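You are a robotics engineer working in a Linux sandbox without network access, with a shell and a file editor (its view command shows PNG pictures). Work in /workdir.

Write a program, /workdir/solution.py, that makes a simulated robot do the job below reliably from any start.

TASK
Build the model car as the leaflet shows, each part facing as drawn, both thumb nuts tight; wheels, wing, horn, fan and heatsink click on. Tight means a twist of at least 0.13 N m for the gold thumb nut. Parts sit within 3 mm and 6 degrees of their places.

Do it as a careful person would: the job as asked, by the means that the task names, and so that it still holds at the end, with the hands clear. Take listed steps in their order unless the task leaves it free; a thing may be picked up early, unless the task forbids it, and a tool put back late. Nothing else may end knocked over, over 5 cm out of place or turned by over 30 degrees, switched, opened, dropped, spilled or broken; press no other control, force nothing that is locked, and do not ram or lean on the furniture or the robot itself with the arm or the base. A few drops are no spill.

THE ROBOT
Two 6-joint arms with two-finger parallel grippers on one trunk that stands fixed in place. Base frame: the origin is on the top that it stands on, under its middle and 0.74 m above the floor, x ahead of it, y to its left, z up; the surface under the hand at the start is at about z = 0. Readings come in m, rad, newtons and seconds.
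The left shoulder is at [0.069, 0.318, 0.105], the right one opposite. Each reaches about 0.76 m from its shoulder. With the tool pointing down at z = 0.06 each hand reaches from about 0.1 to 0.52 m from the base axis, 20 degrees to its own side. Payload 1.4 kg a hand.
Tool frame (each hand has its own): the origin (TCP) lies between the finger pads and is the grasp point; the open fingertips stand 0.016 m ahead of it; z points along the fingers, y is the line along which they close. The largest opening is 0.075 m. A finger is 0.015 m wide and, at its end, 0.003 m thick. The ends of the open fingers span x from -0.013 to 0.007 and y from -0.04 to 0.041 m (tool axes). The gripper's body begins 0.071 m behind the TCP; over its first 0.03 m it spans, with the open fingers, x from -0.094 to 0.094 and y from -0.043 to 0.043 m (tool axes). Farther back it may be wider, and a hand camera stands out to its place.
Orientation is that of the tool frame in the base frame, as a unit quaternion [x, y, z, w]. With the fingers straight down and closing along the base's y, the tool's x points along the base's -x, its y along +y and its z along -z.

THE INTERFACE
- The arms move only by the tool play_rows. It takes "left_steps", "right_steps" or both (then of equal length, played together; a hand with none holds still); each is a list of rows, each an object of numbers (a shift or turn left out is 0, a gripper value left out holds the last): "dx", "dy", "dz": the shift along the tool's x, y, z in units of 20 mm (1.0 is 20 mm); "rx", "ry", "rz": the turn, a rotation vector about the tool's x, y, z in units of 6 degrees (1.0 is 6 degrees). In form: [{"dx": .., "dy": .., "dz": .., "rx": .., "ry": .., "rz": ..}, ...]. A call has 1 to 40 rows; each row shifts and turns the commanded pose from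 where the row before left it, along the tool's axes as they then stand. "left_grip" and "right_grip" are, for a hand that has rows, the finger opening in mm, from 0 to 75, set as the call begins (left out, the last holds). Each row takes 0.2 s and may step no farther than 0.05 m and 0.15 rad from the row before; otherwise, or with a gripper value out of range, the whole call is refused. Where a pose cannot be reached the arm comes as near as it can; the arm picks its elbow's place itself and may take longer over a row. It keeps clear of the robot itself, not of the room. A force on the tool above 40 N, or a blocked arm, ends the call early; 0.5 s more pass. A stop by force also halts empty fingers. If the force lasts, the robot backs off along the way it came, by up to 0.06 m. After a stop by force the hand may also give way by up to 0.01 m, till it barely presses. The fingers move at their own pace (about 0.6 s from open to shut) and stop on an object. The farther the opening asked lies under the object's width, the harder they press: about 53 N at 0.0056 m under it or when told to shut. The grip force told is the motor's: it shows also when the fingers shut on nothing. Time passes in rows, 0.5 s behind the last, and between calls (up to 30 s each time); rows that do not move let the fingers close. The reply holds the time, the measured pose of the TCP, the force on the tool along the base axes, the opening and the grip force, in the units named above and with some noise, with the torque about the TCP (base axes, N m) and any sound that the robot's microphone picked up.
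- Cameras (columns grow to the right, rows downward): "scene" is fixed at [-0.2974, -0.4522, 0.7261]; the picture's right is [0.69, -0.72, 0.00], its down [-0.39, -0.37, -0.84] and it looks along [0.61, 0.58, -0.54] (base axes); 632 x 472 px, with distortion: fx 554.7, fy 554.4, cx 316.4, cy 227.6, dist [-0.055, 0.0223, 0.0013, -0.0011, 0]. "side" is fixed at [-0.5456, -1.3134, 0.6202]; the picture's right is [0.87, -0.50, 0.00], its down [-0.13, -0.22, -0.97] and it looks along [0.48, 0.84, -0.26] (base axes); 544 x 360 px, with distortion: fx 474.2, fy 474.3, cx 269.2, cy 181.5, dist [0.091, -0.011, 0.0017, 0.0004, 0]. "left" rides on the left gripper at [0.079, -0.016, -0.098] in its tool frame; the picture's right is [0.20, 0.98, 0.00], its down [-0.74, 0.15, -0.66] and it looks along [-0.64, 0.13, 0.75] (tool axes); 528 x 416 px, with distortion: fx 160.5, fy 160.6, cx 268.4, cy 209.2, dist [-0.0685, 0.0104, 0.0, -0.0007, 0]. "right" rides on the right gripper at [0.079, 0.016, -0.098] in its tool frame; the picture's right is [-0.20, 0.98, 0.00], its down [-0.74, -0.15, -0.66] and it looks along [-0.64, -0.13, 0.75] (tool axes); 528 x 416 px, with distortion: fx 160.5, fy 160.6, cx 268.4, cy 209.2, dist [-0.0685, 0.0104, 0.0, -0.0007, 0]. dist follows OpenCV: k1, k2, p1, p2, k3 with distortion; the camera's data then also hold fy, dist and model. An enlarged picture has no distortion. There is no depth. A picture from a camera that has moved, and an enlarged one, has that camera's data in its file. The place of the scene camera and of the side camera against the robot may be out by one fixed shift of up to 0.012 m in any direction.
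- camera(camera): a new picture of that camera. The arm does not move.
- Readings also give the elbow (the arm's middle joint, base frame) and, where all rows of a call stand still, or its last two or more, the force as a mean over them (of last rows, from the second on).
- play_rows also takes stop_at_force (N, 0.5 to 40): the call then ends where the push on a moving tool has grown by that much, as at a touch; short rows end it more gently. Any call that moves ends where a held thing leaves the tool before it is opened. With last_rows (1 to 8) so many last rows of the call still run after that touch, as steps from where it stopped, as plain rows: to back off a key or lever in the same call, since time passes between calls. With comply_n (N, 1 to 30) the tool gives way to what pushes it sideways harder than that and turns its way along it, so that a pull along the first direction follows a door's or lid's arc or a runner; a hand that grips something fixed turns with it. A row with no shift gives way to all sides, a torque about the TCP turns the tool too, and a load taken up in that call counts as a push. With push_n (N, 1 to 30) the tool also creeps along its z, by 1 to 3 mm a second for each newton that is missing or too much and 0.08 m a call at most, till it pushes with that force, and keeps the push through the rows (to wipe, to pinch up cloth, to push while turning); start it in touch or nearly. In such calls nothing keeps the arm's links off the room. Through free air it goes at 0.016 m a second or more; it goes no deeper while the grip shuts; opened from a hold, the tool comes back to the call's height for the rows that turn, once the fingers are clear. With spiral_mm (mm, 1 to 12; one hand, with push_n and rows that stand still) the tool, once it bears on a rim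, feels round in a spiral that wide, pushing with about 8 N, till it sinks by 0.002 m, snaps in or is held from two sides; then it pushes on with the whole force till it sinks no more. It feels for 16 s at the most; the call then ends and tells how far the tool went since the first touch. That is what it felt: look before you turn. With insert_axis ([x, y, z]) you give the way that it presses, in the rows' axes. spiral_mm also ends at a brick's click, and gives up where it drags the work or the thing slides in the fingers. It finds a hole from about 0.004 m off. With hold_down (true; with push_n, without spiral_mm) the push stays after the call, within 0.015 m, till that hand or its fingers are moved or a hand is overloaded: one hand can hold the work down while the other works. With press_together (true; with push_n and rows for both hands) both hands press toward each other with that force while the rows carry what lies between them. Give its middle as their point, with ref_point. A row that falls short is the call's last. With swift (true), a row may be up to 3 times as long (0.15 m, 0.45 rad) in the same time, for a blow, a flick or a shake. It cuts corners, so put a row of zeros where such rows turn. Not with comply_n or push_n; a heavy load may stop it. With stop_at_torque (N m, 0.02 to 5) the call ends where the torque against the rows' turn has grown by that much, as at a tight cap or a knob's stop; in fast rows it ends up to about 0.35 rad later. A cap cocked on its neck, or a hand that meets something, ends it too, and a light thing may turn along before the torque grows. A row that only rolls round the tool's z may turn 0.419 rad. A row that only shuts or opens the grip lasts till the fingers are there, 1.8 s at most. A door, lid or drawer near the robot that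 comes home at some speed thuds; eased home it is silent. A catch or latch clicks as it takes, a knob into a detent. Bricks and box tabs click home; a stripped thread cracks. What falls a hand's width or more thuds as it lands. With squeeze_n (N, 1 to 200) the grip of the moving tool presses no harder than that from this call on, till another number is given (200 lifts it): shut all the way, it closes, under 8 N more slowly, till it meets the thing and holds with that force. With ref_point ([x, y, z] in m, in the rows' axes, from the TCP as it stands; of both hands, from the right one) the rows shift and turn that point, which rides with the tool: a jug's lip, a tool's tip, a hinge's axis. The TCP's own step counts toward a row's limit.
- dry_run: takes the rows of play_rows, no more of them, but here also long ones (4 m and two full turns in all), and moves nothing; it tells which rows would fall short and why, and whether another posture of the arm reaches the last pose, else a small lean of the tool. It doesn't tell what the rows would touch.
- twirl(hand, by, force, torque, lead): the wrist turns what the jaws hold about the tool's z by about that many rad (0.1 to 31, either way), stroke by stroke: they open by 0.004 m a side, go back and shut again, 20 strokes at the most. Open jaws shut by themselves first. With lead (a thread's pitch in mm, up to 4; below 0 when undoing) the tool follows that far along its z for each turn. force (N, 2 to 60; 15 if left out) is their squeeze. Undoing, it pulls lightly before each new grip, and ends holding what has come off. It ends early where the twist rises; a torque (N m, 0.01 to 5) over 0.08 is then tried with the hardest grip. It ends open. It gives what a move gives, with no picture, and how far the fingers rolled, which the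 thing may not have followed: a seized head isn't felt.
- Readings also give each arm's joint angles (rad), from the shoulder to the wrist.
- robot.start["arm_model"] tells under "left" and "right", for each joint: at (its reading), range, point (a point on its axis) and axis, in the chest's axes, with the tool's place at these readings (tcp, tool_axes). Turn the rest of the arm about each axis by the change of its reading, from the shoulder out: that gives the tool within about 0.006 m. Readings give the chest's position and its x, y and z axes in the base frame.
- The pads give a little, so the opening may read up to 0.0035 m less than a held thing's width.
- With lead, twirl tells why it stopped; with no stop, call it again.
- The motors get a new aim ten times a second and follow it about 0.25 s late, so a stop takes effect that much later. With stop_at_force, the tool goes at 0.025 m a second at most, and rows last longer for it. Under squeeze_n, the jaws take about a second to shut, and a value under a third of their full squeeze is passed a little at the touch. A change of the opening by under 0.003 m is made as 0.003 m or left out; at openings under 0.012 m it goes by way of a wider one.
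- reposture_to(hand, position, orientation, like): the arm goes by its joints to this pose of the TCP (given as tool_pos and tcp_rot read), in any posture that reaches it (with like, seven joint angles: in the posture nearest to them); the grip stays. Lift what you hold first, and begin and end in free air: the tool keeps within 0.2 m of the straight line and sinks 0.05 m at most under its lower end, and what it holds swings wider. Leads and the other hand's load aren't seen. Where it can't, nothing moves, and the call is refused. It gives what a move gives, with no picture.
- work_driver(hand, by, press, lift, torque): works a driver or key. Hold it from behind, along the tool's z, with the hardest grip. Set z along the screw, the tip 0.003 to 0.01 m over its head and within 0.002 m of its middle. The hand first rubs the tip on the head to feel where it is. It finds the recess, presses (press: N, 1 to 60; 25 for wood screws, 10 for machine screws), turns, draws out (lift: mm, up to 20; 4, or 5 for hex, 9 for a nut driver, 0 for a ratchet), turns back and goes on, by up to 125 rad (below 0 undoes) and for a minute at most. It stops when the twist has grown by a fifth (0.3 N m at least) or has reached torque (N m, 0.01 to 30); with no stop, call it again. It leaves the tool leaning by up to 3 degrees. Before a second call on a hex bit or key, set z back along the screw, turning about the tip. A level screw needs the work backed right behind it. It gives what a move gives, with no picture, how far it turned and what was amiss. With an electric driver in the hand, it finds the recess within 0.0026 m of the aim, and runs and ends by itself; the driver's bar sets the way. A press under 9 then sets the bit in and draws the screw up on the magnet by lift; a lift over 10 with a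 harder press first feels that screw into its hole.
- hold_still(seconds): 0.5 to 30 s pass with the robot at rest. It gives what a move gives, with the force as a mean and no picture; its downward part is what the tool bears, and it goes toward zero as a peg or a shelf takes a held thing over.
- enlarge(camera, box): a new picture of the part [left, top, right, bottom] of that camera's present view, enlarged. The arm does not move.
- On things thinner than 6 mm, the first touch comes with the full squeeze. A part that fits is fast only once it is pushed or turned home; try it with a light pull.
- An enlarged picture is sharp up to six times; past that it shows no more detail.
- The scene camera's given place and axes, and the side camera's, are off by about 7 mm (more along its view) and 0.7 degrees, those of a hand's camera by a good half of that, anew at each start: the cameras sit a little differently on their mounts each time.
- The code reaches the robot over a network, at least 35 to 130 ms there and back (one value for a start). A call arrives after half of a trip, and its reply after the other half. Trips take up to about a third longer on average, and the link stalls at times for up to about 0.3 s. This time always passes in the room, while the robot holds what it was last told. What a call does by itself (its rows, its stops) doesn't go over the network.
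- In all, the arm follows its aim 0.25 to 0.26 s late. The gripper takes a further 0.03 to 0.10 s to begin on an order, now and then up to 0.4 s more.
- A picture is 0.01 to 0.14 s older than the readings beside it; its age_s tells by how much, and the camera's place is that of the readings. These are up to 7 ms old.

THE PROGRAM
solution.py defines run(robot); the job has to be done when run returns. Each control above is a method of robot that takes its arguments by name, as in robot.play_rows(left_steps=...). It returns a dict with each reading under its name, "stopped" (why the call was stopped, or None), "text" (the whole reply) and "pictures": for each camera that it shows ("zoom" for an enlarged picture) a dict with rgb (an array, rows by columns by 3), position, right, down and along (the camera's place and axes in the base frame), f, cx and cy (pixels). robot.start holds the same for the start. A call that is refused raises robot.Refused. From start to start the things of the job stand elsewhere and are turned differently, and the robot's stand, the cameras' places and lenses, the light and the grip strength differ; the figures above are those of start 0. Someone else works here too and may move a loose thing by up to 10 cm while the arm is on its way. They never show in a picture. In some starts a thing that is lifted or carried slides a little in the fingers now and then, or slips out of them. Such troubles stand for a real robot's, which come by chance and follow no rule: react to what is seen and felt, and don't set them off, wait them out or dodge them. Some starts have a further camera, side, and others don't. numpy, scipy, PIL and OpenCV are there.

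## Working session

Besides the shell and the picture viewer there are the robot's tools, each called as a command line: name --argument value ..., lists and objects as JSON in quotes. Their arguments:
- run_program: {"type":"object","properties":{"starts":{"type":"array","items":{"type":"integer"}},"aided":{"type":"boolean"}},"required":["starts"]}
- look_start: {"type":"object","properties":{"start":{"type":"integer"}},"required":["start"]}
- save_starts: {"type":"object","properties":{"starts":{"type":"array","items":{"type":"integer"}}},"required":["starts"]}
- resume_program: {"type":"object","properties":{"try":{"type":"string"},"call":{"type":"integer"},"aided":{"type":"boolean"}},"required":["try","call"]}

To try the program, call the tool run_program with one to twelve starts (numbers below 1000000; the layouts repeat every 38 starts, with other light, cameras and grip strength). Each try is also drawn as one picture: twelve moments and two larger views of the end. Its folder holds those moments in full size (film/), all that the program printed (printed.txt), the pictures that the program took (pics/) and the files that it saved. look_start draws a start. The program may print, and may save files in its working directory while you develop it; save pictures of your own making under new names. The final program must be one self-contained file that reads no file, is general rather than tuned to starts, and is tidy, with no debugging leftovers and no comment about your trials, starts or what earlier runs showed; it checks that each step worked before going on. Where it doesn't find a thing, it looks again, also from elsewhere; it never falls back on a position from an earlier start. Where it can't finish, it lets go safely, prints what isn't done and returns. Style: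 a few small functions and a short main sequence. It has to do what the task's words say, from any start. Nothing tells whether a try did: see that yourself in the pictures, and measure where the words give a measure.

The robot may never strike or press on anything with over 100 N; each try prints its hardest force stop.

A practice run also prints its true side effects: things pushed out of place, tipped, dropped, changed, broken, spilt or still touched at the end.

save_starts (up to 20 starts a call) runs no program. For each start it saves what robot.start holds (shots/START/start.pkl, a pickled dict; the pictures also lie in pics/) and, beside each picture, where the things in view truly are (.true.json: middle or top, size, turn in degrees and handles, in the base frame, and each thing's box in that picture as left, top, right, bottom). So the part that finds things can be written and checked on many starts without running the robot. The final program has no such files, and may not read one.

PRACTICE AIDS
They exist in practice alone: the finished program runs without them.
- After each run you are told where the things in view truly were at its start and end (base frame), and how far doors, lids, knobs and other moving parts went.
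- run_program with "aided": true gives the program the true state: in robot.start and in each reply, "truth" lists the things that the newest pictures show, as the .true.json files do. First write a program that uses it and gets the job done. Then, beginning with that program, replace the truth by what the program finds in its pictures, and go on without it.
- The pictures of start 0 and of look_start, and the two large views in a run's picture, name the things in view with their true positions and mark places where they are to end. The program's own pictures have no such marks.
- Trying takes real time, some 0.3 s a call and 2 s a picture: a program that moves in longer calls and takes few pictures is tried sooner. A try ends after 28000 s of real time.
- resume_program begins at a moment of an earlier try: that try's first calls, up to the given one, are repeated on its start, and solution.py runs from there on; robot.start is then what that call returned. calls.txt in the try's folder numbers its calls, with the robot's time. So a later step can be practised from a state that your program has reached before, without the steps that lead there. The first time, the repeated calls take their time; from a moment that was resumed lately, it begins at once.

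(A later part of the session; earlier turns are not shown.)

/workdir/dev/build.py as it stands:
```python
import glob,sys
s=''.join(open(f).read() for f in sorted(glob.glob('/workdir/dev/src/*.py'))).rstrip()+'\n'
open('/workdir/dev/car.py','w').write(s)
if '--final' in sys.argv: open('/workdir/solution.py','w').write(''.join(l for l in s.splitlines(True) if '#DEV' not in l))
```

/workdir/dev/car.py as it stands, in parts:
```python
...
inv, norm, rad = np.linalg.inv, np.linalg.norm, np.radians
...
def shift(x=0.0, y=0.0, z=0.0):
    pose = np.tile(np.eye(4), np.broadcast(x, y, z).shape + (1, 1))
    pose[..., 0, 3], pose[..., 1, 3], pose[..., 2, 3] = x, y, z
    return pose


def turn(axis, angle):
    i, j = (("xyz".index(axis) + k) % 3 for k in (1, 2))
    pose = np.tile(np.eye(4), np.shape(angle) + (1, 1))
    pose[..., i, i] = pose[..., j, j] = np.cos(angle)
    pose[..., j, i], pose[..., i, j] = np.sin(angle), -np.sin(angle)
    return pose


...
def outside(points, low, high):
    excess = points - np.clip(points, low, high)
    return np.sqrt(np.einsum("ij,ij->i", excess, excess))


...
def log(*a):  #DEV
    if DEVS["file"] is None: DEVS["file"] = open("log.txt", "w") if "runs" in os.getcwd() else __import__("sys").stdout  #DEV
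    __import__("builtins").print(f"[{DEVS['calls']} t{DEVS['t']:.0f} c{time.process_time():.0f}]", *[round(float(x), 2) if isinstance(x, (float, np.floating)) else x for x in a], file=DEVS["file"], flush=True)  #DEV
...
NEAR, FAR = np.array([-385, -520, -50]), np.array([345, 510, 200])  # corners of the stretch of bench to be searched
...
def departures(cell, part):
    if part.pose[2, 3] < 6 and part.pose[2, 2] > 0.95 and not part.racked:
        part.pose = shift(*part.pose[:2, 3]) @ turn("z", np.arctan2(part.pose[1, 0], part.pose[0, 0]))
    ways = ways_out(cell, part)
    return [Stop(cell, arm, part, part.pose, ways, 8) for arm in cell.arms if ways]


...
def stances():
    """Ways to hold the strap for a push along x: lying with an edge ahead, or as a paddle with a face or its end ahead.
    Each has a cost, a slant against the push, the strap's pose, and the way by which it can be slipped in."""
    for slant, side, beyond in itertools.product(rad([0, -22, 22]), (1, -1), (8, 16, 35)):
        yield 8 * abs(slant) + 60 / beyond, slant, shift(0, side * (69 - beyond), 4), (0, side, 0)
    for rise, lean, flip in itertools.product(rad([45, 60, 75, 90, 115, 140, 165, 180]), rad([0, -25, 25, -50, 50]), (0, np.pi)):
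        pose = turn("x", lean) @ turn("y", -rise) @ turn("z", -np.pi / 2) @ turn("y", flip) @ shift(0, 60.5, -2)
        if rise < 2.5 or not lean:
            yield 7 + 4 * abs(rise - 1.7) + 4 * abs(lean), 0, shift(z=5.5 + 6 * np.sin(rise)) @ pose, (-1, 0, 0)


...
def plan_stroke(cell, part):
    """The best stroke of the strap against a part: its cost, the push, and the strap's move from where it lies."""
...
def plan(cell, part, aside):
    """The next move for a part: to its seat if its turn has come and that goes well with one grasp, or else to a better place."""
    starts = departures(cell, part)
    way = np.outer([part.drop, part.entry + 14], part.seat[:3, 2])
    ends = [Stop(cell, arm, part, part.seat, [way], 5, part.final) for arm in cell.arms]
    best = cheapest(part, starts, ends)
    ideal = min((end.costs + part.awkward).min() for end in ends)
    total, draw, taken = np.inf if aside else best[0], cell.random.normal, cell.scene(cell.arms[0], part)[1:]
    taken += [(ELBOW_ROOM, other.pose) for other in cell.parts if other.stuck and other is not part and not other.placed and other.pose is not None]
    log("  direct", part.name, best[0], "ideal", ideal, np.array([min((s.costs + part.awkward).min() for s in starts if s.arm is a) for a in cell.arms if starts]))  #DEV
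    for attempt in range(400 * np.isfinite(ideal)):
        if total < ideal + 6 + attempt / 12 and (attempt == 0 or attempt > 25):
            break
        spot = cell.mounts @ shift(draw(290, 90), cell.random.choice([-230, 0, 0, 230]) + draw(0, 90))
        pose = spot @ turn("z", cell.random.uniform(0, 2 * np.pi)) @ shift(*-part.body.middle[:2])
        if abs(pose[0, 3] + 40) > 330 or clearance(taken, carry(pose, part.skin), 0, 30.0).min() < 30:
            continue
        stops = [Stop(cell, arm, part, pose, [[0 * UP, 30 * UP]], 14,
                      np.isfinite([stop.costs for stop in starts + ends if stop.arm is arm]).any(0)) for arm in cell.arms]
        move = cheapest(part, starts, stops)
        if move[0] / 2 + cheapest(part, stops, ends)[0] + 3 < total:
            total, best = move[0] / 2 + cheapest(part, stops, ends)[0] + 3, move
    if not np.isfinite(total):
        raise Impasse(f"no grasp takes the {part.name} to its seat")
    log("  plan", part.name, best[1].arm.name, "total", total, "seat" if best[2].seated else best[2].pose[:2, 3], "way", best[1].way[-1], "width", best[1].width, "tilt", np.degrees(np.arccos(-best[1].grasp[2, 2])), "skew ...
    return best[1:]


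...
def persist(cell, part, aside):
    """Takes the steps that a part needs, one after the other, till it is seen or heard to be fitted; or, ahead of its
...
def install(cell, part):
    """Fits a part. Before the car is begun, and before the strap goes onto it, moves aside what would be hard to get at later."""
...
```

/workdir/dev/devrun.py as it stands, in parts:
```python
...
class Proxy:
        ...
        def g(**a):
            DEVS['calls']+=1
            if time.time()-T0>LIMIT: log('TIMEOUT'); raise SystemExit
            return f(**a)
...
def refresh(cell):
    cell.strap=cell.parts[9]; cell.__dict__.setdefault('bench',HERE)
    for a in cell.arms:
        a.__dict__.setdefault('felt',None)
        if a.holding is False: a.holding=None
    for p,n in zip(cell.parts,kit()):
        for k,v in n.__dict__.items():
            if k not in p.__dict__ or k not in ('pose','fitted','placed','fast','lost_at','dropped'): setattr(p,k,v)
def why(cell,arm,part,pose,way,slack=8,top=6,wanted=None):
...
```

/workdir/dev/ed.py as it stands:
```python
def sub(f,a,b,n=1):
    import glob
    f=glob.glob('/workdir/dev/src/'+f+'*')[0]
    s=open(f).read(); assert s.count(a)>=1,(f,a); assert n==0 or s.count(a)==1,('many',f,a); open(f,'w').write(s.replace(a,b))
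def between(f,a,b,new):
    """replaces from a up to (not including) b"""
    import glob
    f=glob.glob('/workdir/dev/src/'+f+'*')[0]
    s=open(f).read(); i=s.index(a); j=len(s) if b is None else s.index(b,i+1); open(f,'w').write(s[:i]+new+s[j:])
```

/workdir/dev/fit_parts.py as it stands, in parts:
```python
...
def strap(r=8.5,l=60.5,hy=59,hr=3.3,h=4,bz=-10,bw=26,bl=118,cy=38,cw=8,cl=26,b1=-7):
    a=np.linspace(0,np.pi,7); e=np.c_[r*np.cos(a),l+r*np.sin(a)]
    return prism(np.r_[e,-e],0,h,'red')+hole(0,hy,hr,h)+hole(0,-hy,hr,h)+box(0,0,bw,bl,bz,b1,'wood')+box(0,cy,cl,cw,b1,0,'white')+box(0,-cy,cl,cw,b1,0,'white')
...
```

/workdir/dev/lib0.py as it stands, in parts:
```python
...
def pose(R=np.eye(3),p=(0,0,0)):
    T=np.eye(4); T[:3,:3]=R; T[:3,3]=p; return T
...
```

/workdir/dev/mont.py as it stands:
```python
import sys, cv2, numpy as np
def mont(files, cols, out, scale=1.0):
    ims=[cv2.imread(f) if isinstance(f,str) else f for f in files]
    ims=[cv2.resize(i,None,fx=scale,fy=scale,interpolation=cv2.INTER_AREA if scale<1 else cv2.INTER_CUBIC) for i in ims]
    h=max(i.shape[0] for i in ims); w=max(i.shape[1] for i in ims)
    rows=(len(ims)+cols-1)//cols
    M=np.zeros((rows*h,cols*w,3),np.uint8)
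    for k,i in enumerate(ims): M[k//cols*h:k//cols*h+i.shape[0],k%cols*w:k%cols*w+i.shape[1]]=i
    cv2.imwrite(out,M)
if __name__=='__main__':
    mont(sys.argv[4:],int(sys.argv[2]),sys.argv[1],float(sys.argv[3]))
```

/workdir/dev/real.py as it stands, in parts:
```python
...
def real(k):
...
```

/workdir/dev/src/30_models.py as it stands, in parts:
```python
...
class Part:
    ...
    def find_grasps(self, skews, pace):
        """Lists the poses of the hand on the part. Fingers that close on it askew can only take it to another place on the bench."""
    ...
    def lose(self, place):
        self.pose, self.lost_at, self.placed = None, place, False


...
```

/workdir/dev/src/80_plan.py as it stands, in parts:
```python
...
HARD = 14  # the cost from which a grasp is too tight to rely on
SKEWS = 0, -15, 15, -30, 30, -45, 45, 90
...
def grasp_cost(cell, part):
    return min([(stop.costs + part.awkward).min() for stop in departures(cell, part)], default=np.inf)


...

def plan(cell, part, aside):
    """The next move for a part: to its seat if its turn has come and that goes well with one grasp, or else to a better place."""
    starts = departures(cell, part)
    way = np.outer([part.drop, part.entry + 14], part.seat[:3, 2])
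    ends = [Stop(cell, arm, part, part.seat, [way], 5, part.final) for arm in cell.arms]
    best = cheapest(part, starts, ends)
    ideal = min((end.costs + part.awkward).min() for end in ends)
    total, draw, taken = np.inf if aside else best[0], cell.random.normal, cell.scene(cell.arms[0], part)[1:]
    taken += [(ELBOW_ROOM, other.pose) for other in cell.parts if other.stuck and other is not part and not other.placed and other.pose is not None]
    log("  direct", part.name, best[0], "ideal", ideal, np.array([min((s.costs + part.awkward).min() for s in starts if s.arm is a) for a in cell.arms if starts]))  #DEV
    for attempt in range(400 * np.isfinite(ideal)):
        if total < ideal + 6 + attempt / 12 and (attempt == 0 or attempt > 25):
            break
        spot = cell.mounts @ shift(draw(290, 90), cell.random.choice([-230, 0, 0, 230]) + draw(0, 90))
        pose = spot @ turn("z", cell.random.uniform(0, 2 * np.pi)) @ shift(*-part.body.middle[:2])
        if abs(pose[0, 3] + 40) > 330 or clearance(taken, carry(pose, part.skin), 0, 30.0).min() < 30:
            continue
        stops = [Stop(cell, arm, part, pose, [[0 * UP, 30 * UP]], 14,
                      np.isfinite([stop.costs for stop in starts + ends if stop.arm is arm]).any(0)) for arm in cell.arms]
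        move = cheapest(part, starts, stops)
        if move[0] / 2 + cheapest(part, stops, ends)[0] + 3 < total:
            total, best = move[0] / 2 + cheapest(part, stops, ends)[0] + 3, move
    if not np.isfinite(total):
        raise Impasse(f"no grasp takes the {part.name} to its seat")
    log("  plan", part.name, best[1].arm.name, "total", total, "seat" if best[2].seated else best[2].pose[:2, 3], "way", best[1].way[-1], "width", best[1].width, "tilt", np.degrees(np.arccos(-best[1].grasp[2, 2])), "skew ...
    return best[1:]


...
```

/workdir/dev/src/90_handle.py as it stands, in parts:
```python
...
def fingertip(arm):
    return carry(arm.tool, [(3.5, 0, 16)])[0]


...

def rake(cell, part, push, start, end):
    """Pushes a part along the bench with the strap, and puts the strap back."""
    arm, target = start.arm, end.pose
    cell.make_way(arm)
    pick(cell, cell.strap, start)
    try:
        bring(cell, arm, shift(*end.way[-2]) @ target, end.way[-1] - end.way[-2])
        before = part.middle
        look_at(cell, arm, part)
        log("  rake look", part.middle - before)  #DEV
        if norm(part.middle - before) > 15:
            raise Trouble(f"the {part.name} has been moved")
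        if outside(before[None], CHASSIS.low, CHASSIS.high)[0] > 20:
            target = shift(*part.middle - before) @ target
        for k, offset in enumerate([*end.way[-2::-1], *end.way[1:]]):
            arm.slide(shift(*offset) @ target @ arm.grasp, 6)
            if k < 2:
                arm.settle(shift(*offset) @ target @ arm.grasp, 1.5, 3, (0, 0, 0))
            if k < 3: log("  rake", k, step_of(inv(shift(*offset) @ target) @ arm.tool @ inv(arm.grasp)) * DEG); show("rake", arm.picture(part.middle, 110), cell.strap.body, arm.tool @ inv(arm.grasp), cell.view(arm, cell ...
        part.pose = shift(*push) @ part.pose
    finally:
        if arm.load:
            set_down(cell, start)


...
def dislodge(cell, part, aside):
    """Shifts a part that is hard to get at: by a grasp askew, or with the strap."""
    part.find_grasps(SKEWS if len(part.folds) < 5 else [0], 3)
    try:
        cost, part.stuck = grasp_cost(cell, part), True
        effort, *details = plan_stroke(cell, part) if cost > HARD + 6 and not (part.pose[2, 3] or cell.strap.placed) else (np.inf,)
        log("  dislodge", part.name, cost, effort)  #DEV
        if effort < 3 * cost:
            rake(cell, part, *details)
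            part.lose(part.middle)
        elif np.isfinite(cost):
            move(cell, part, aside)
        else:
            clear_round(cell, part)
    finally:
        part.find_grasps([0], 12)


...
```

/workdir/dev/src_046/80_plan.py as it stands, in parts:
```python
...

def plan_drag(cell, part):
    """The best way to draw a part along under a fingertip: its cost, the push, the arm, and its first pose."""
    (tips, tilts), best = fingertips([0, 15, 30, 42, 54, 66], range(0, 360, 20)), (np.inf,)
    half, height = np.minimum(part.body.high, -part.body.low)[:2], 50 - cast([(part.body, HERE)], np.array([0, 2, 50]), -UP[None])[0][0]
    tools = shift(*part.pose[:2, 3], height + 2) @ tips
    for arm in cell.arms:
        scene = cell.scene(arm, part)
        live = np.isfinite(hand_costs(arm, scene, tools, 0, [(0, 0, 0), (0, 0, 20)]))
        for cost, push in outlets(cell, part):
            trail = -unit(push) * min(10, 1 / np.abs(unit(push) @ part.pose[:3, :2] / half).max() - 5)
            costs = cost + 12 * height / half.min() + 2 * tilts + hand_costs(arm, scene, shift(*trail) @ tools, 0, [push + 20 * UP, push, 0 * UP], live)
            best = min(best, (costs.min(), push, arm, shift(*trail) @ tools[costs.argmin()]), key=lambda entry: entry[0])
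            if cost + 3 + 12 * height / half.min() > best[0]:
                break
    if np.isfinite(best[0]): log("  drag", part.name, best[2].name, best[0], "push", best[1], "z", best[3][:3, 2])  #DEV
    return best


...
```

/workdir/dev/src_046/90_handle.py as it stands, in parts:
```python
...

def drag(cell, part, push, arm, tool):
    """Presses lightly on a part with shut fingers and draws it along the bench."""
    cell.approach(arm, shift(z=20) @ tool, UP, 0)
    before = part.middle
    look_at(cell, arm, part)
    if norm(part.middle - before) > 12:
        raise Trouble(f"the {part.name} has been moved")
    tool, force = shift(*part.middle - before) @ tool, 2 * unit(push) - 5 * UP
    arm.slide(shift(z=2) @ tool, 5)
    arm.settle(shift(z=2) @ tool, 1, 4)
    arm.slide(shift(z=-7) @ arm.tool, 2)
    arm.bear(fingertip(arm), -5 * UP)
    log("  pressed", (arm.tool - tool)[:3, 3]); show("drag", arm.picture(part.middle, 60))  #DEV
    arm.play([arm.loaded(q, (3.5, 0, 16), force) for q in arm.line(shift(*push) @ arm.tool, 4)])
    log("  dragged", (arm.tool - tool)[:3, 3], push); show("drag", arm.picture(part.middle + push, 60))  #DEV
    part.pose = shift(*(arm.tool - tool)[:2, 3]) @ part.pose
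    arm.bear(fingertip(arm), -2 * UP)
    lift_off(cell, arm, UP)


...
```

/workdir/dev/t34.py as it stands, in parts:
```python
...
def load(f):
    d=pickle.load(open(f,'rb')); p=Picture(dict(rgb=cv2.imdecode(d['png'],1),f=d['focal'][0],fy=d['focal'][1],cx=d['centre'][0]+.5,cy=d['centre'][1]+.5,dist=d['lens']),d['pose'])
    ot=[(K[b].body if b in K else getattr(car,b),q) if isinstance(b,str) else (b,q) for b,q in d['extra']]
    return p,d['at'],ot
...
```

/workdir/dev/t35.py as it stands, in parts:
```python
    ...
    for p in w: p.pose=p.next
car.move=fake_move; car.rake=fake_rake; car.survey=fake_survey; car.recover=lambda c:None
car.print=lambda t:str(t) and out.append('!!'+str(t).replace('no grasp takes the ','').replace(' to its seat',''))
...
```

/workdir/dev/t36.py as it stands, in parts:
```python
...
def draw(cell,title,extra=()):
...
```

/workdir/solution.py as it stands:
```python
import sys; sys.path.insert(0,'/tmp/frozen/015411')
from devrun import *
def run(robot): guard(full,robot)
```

```bash
cd /workdir/dev; cat > /tmp/e4.py <<'EOF'
import sys; sys.path.insert(0,'/workdir/dev')
from ed import *
sub('80','rad([0, -25, 25, -50, 50])','rad([0, -12, 12, -28, 28, -50, 50])')
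sub('80','shift(draw(290, 90), cell.random.choice([-230, 0, 0, 230]) + draw(0, 90))','shift(draw(280, 90), draw(cell.random.choice([-480, -230, 0, 0, 0, 230, 480]), 90))')
sub('80','if abs(pose[0, 3] + 40) > 330 or clearance','if outside(spot[None, :3, 3], NEAR + 30, FAR - 50)[0] or clearance')
sub('80','range(400 * np.isfinite(ideal))','range(600 * np.isfinite(ideal))')
EOF
python3 /tmp/e4.py; python3 build.py; export OMP_NUM_THREADS=1
cat > t39.py <<'EOF'
from t35 import *
import t35
def fm(cell,p,aside):
    s,e=plan(cell,p,aside); out.append(f'{p.name[:4]}>'+('' if e.seated else 'T')+(f'k{abs(s.skew)*57.3:.0f}' if s.skew else '')+(f'w{norm(s.way[1][:2]):.0f}' if len(s.way)>2 else '')+('^' if s.steep else '')); p.pose=e.pose
    if e.seated:
        p.fitted=p.placed=True; p.pose=p.seat
        if len(s.way)==2 and not s.steep: out.pop()
car.move=fm
for k in (map(int,sys.argv[1:]) if ':' not in sys.argv[1] else range(*map(int,sys.argv[1].split(':')))):
    t=time.time(); t35.out=out=[]; cell=real(k)
    for p in cell.parts:
        if p.pose is None: p.fitted=True; out.append(p.name[:4]+'?')
    for p in cell.parts:
        if not install(cell,p): out.append('FAIL_'+p.name); p.pose=p.seat; p.fitted=p.placed=True
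    print(k,round(time.time()-t),*out,flush=True)
EOF
timeout 570 python3 t39.py 10 26 30 31 12 7 > /tmp/ra.txt 2>&1 & timeout 570 python3 t39.py 4 5 8 24 14 15 > /tmp/rb.txt 2>&1; wait; cat /tmp/ra.txt /tmp/rb.txt | sed 's/\. */ /g; s/\[ */[/g'
```

```text
10 29 bump? rece:rake[193 400 ][-20 -35 ]ax1 0,0 0 fan>T !!the hands can't get at the receiver spee:rake[46 447 ][-70 -121 ]ax1 0,0 0 thum:rake[149 299 ][-36 -135 ]ax1 0,0 0 rece:rake[173 365 ][-0 -40 ]ax1 0,0 0 rece:rake[173 325 ][-0 -40 ]ax0 9,0 4 rece>Tk30^ batt>w40 horn>T thum>T
26 64 spee>Tk15 wing>T horn:rake[27 -151 ][40 0 ]ax0 0,0 4 horn>Tk90w40 bump>w20
30 56 !!the hands can't get at the servo heat>Tk15w50 thum:rake[-52 -125 ][-39 10 ]ax0 0,0 4 !!the hands can't get at the servo !!the hands can't get at the servo FAIL_servo bump>T
31 43 rece>Tk30 thum:rake[-26 -140 ][-35 20 ]ax0 0,0 4 horn:rake[-86 -132 ][-58 16 ]ax0 0,0 4 bump>Tw10 thum>Tw10 thum>T
12 36 fan? batt:rake[52 -164 ][19 -5 ]ax0 0,0 0 batt>Tk15w40 horn>T heat>T thum>T wing>w30
7 67 rece:rake[-27 167 ][0 60 ]ax0 0,0 0 horn:rake[-77 -43 ][-0 -60 ]ax0 9,0 4 horn>Tk30 heat:rake[27 -147 ][19 -5 ]ax0 3,1 0 heat:rake[46 -152 ][19 5 ]ax0 3,1 0 heat>Tw50 thum>T
4 44 thum? rece:rake[28 -133 ][60 0 ]ax0 0,0 4 rece>Tk30w10 spee>Tk30^ fan>Tk15 heat:rake[-45 -120 ][-100 0 ]ax0 0,0 0
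5 77 batt>Tk15w50 thum:rake[-15 104 ][40 0 ]ax0 3,1 0 spee>T thum:rake[25 104 ][-120 0 ]ax0 0,0 4 horn>T bump>T thum>w10
8 27 bump>Tk30 wing>Tw60 rece>T^ thum>T thum>w10
24 28 horn:rake[72 104 ][14 -14 ]ax0 0,0 0 heat:rake[208 -245 ][-116 31 ]ax0 6,0 8
14 44 horn:rake[-6 -99 ][-40 0 ]ax0 0,0 4 horn:rake[-46 -99 ][-40 0 ]ax0 0,0 0 batt>w10 heat>T^ thum>w10 thum>T
15 28 moto:rake[220 -263 ][10 -39 ]ax0 9,0 0 moto>T bump>T^ thum>Tw20
```

```bash
cd /workdir/dev; export OMP_NUM_THREADS=1; sed -i '$ d' t38.py; python3 t38.py | cut -c1-330; python3 - <<'EOF'
import sys; sys.path.insert(0,'/workdir/dev')
from real import *
cell=real(30); s=cell.strap
for st in departures(cell,s):
    m=np.isfinite(st.costs); print(st.arm.name,sorted({(int(g[1,3]+6*g[1,2]),int(np.degrees(np.arcsin(g[1,2]))),int(np.sign(g[1,0]))) for g in s.grasps[m] if g[1,3]>30}))
EOF
```

```text
left grasps 31 []
right grasps 42 []
outlets [(29, (-87, 50)), (33, (-85, 85)), (37, (-57, 57)), (37, (-69, 40)), (40, (-42, 42)), (44, (-30, 52)), (46, (-97, 26)), (51, (-52, 30)), (51, (-10, 39)), (52, (0, 40)), (53, (-20, 35)), (55, (-140, 0)), (56, (-77, 21)), (56, (10, 39))] 37
Counter({'all': 3922, 'blade': 397, 'reach': 107})
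0.5 [-69.  40.   0.] axis [-0. -0.  1.] hand [ 0.8 -0.5  0.2] step 4 [ 5.25 -1.51 14.4 ] ROOM [ -7.  45. 101. -69.  22.  -5.]
0.5 [-52.  30.   0.] axis [-0. -0.  1.] hand [ 0.8 -0.5  0.2] step 3 [ 5.25 -1.51 14.4 ] ROOM [ -7.  45. 101. -69.  22.  -5.]
0.5 [-35.  20.   0.] axis [-0. -0.  1.] hand [ 0.8 -0.5  0.2] step 2 [ 5.25 -1.51 14.4 ] ROOM [ -7.  45. 101. -69.  22.  -5.]
0.5 [-17.  10.   0.] axis [-0. -0.  1.] hand [ 0.8 -0.5  0.2] step 1 [ 5.25 -1.51 14.4 ] ROOM [ -7.  45. 101. -69.  22.  -5.]
-1.0 [-19.   5.   0.] axis [0.1 0.2 1. ] hand [ 1.  -0.2  0.2] step 0 arm aerial [ -9.  42. 109. -73.   3. -13.]
-1.0 [-77.  21.   0.] axis [0.1 0.2 1. ] hand [ 1.  -0.2  0.2] step 4 arm aerial [ -9.  45. 102. -69.   3. -13.]
-1.0 [-39.  10.   0.] axis [0.1 0.2 1. ] hand [ 1.  -0.2  0.2] step 2 arm aerial [ -9.  45. 102. -69.   3. -13.]
-1.0 [-58.  16.   0.] axis [0.1 0.2 1. ] hand [ 1.  -0.2  0.2] step 3 arm aerial [ -9.  45. 102. -69.   3. -13.]
left [(52, 12, 1), (52, 48, -1), (53, 0, 1), (53, 36, -1), (54, 12, 1), (54, 36, -1), (55, -12, 1), (55, 0, 1), (55, 24, -1), (56, -24, 1), (56, 0, 1), (56, 12, -1), (56, 12, 1), (57, -35, 1), (58, -35, 1), (59, -48, 1)]
right [(51, 24, 1), (52, 12, 1), (53, 0, 1), (53, 24, 1), (53, 36, -1), (54, 12, 1), (54, 36, -1), (55, -12, -1), (55, -12, 1), (55, 0, -1), (55, 0, 1), (55, 24, -1), (56, -24, 1), (56, 0, 1), (56, 12, -1), (56, 12, 1), (56, 24, 1), (57, -35, 1), (57, -12, -1), (57, 0, -1), (58, -48, 1), (58, -35, 1), (58, 0, -1), (59, -48, 1), (59, -12, -1)]
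```

```bash
cd /workdir/dev; cat > /tmp/e5.py <<'EOF'
import sys; sys.path.insert(0,'/workdir/dev')
from ed import *
between('80','''    for rise, lean, flip in itertools''','''

def stroke(''','''    leans = [(0, 0), (0, 5), (12, 3), (28, 0), (50, 0)]
    for rise, (lean, aside), side, flip in itertools.product(rad([45, 60, 75, 90, 115, 140, 165, 180]), leans, (1, -1), (0, np.pi)):
        pose = turn("x", -side * rad(lean)) @ turn("y", -rise) @ turn("z", -np.pi / 2) @ turn("y", flip) @ shift(0, 60.5, -2)
        if (rise < 2.5 or not lean) and (side > 0 or lean or aside):
            yield 7 + 4 * abs(rise - 1.7) + lean / 14 + aside, 0, shift(0, side * aside, 5.5 + 6 * np.sin(rise)) @ pose, (-1, 0, 0)
''')
EOF
python3 /tmp/e5.py; python3 build.py; export OMP_NUM_THREADS=1; timeout 570 python3 t39.py 30 | sed 's/\. */ /g; s/\[ */[/g'; cat lg at res | head -40
```

```text
30 54 !!the hands can't get at the servo heat>Tk15w50 thum:rake[-52 -125 ][-39 10 ]ax0 0,0 4 !!the hands can't get at the servo !!the hands can't get at the servo FAIL_servo bump>T
#!/bin/bash
# lg [run] : log without the survey noise; X = more to leave out, N = lines, W = width
d=${1:-$(ls -d /workdir/runs/* | tail -1)}; [ -d "$d" ] || d=$(ls -d /workdir/runs/*$1* | tail -1)
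grep -v "suspect\|\] view \|sight \|direct \|CMP\|${X:-in hand\|look }" $d/log.txt | sed 's/  */ /g; s/\[ /[/g; s/ t[0-9]* c[0-9]*\]/]/' | cut -c1-${W:-150} | sed -n "${F:-1},\$p" | head -${N:-60}
#!/bin/bash
# at run from to : log lines between these calls
d=$(ls -d /workdir/runs/*$1* | tail -1)
awk -v a=$2 -v b=$3 '{n=substr($1,2)+0} n>=a && n<=b' $d/log.txt | grep -v "stops so far" | grep -v "${X:-suspect\|\] view \|sight \|direct \|CMP}" | sed 's/  */ /g; s/\[ /[/g; s/ t[0-9]* c[0-9]*\]/]/; s/; the commanded pose.*\] F/ F/' | cut -c1-${W:-140} | head -${N:-50}
#!/bin/bash
# res run tag from to : writes a solution.py that resumes at a checkpoint; prints try and call
d=$(ls -d /workdir/runs/*$1* | tail -1); f=$(ls $d/ck*$2*.pkl | tail -${N:-1} | head -1); n=$((10#$(basename $f | cut -c3-6)))
cat > /workdir/solution.py <<F
import sys; sys.path.insert(0,'/workdir/dev')
from devrun import *
def go(robot):
    cell=resume(robot,'$(basename $d)',$n)
    $3
def run(robot): guard(go,robot)
F
echo $(basename $d) $n
```

```bash
cd /workdir/dev; export OMP_NUM_THREADS=1; sed -i 's/\[:8\]/[:5]/' t38.py; cat >> t38.py <<'EOF'
    car.log=print; print(plan_stroke(cell,cell.parts[0])[0])
EOF
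python3 t38.py | cut -c1-230
```

```text
left grasps 31 []
right grasps 42 []
outlets [(29, (-87, 50)), (33, (-85, 85)), (37, (-57, 57)), (37, (-69, 40)), (40, (-42, 42)), (44, (-30, 52)), (46, (-97, 26)), (51, (-52, 30)), (51, (-10, 39)), (52, (0, 40)), (53, (-20, 35)), (55, (-140, 0)), (56, (-77, 21)), (5
Counter({'all': 5106, 'blade': 644, 'reach': 187})
1.7 [-77.  21.   0.] axis [0.1 0.2 1. ] hand [ 1.  -0.2  0.2] step 4 arm aerial [ -9.  45. 102. -69.   3. -13.]
1.7 [-58.  16.   0.] axis [0.1 0.2 1. ] hand [ 1.  -0.2  0.2] step 3 arm aerial [ -9.  45. 102. -69.   3. -13.]
1.7 [-39.  10.   0.] axis [0.1 0.2 1. ] hand [ 1.  -0.2  0.2] step 2 arm aerial [ -9.  45. 102. -69.   3. -13.]
1.7 [-19.   5.   0.] axis [0.1 0.2 1. ] hand [ 1.  -0.2  0.2] step 1 arm aerial [ -9.  45. 102. -69.   3. -13.]
0.5 [-69.  40.   0.] axis [-0. -0.  1.] hand [ 0.8 -0.5  0.2] step 4 [ 5.25 -1.51 14.4 ] ROOM [ -7.  45. 101. -69.  22.  -5.]
inf
```

```bash
cd /workdir; python3 - <<'EOF'
import json,glob
for k in (0,30):
  seen=set()
  for f in glob.glob(f'shots/{k}/**/*.true.json',recursive=True):
    d=json.load(open(f)); d=d if isinstance(d,list) else d.get('things',d)
    for t in d:
        if t['name'] not in seen and any(w in t['name'] for w in ('leaf','easel','stand','servo','chassis')): seen.add(t['name']); print(k,{a:b for a,b in t.items() if a!='box'})
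EOF
ls runs/046_start144/ | grep -i "servo" | head -20
```

```text
0 {'name': 'steering servo', 'centre': [0.493, 0.254, 0.017], 'size': [0.04, 0.02, 0.034], 'yaw': -130.0, 'tilt': 0, 'foot_top_z': [0.0, 0.034]}
ck0121_hard_servo.pkl
ck0143_hard_servo.pkl
ck0244_over_servo.pkl
ck0267_placed_servo.pkl
ck0268_done_servo.pkl
v031_dark_servo_0.00.jpg
v031_dark_servo_0.00.pkl
v034_dark_servo_0.00.jpg
v034_dark_servo_0.00.pkl
v049_red_servo_0.42.jpg
v049_red_servo_0.42.pkl
v066_look_servo.jpg
v066_look_servo.pkl
v070_red_servo_0.48.jpg
v070_red_servo_0.48.pkl
v071_look_servo.jpg
v071_look_servo.pkl
v072_look_servo.jpg
v072_look_servo.pkl
v073_hand_servo.jpg
```

```bash
cd /workdir; dev/at 046_start144 115 165 | grep -v "ease" | cut -c1-170 | head -30; cd runs/046_start144; ls | grep drag | head -4; python3 ../../dev/mont.py /tmp/a.png 3 0.9 v049_red*.jpg v066_look*.jpg v067*.jpg v068*.jpg v070*.jpg v072*.jpg
```

```text
[121] drag servo left 80.35 push [-42.43 42.43 0. ] z [0.57 -0.57 -0.59]
[121] dislodge servo inf 80.35
[126] look servo [0.3 0.28 0.25] [-0.82 -0.83 -1.08 0.3 -0.53 -0.02] at [273.62 226.78 -1.08 0.09 -0.62 -42.39]
[132] pressed [1.71 0.93 -5.11]
[134] dragged [-37.74 42.35 -5.69] [-42.43 42.43 0. ]
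[143] dislodge servo 8.69 inf
[143] plan servo left total 10.11 [-191.03 100. ] way [0. 0. 38.] width 40.0 tilt 30.0 skew 0.0 cost 9.2
[149] look servo [0.44 0.45 0.43] [-0.36 0.86 -1.88 0.21 0.13 1.19] at [229.61 270.94 -1.88 0.25 0.04 -41.08]
[156] look servo [0.47 0.47 0.44] [0.29 -0.53 0.03 0.02 -0.04 -0.11] at [229.48 270.35 -1.85 0.26 -0.01 -41.18]
v067_drag.jpg
v067_drag.pkl
v068_drag.jpg
v068_drag.pkl
```

View /tmp/a.png

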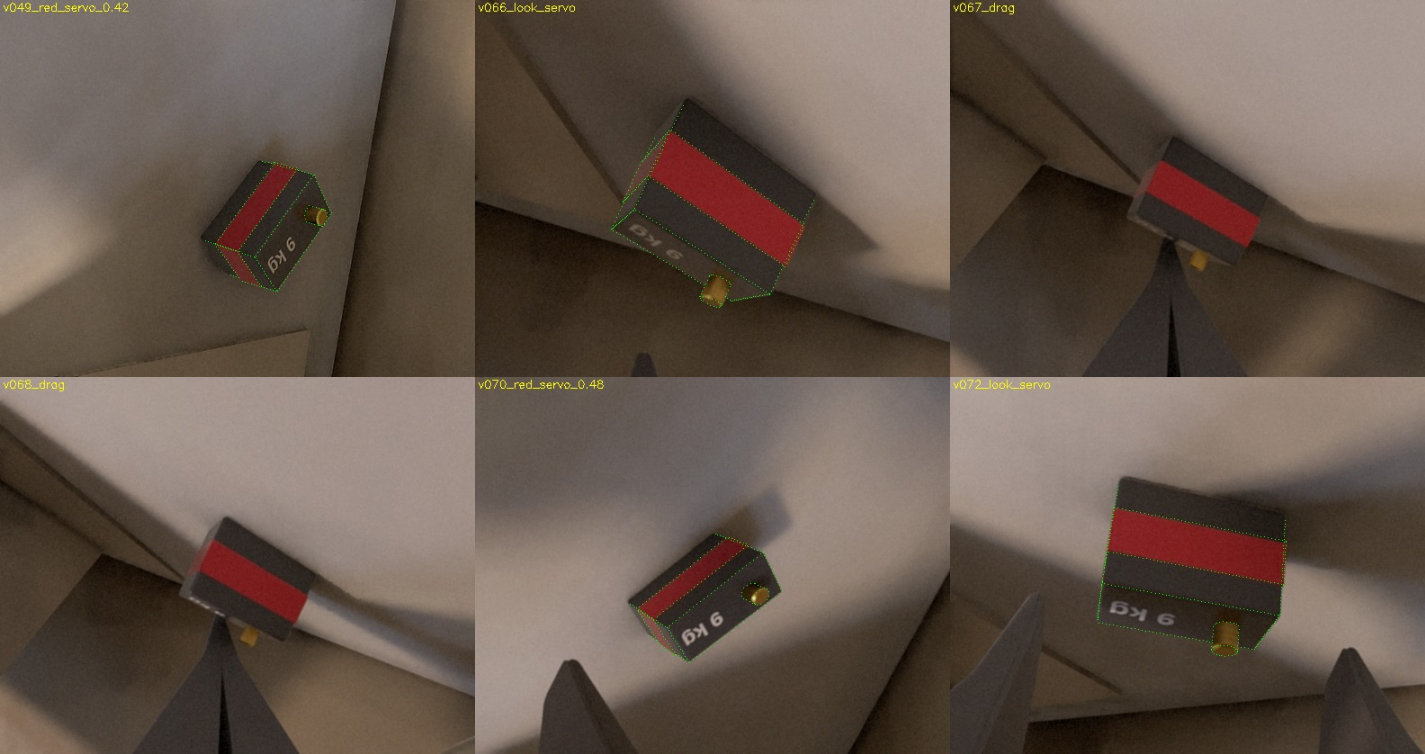

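```bash
cd /workdir/dev; cat > /tmp/e6.py <<'EOF'
import sys; sys.path.insert(0,'/workdir/dev')
from ed import *
old=open('/workdir/dev/src_046/80_plan.py').read(); sub('80','def plan(cell',old[old.index('def plan_drag('):old.index('def plan(cell')]+'def plan(cell')
old=open('/workdir/dev/src_046/90_handle.py').read(); sub('90','def rake(',old[old.index('def drag('):old.index('def rake(')]+'def rake(')
between('90','''    """Shifts a part that is hard to get at''','''        elif np.isfinite(cost):''','''    """Shifts a part that is hard to get at: by a grasp askew, with the strap or, if it has a plain top, under a fingertip."""
    part.find_grasps(SKEWS if len(part.folds) < 5 else [0], 3)
    try:
        cost, shoves, part.stuck = grasp_cost(cell, part), [], True
        if cost > HARD + 6 and part.pose[2, 3] == 0:
            shoves += [] if part.fastening else [(drag, *plan_drag(cell, part))]
            shoves += [] if cell.strap.placed else [(rake, *plan_stroke(cell, part))]
        shove, effort, *details = min(shoves, key=lambda entry: entry[1], default=(None, np.inf))
        log("  dislodge", part.name, cost, effort)  #DEV
        if effort < 3 * cost:
            shove(cell, part, *details)
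            part.lose(part.middle)
''')
between('80','''    leans = [(0, 0)''','''

def stroke(''','''    for rise, lean, flip in itertools.product(rad([45, 60, 75, 90, 115, 140, 165, 180]), rad([0, -12, 12, -28, 28, -50, 50]), (0, np.pi)):
        pose = turn("x", lean) @ turn("y", -rise) @ turn("z", -np.pi / 2) @ turn("y", flip) @ shift(0, 60.5, -2)
        if rise < 2.5 or not lean:
            yield 7 + 4 * abs(rise - 1.7) + 4 * abs(lean), 0, shift(z=5.5 + 6 * np.sin(rise)) @ pose, (-1, 0, 0)
''')
EOF
python3 /tmp/e6.py; python3 build.py; python3 lint.py | grep -v "^unused "; sed -i 's/^car.move=fake_move; /car.move=fake_move; car.drag=fake_drag; /' t35.py; export OMP_NUM_THREADS=1; timeout 500 python3 t35.py 30 10 29 25 > /tmp/ra.txt 2>&1 & timeout 500 python3 t35.py 4 7 12 15 > /tmp/rb.txt 2>&1; wait; cat /tmp/ra.txt /tmp/rb.txt | sed 's/\. */ /g; s/\[ */[/g'
```

```text
30 26 serv:drag[275 227 ][-30 52 ] serv>k15 heat>k15w50 thum:rake[-52 -125 ][-39 10 ]ax0 0,0 4 LEFT []
10 10 rece:rake[193 400 ][-20 -35 ]ax1 0,0 0 fan> !!the hands can't get at the receiver spee:rake[46 447 ][-70 -121 ]ax1 0,0 0 thum:rake[149 299 ][-36 -135 ]ax1 0,0 0 LEFT ['receiver']
29 11 spee:rake[8 169 ][77 21 ]ax0 0,0 0 bump:drag[126 457 ][-135 -36 ] bump>k15 LEFT []
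25 11 fan>k30 bump:drag[-58 151 ][36 135 ] LEFT []
4 31 rece:rake[28 -133 ][60 0 ]ax0 0,0 4 rece>k30w10 spee>k30 fan>k15 heat:rake[-45 -120 ][-100 0 ]ax0 0,0 0 LEFT []
7 53 rece:rake[-27 167 ][0 60 ]ax0 0,0 0 horn:rake[-77 -43 ][-0 -60 ]ax0 9,0 4 horn>k30 heat:rake[27 -147 ][19 -5 ]ax0 3,1 0 heat:rake[46 -152 ][19 5 ]ax0 3,1 0 heat>w50 LEFT []
12 19 batt:rake[52 -164 ][19 -5 ]ax0 0,0 0 batt>k15w40 LEFT []
15 7 moto:rake[220 -263 ][10 -39 ]ax0 9,0 0 LEFT []
```

```bash
cd /workdir; python3 - <<'EOF'
s=open('dev/devrun.py').read()
s=s.replace("""    for p in cell.parts:
        if p.slot is None: persist(cell,p,True)
""","""    for p in cell.parts:
        if p.slot is None: persist(cell,p,True)
    for p in cell.parts:
        if p.slot is None and p.stuck: persist(cell,p,True)
""")
s=s.replace("'fitted','placed','fast','lost_at','dropped')","'fitted','placed','fast','lost_at','dropped','stuck')")
open('dev/devrun.py','w').write(s)
EOF
dev/full; sed -i 's/guard(full/guard(prepass/' solution.py; cat solution.py
```

```text
import sys; sys.path.insert(0,'/tmp/frozen/040136')
from devrun import *
def run(robot): guard(prepass,robot)
```

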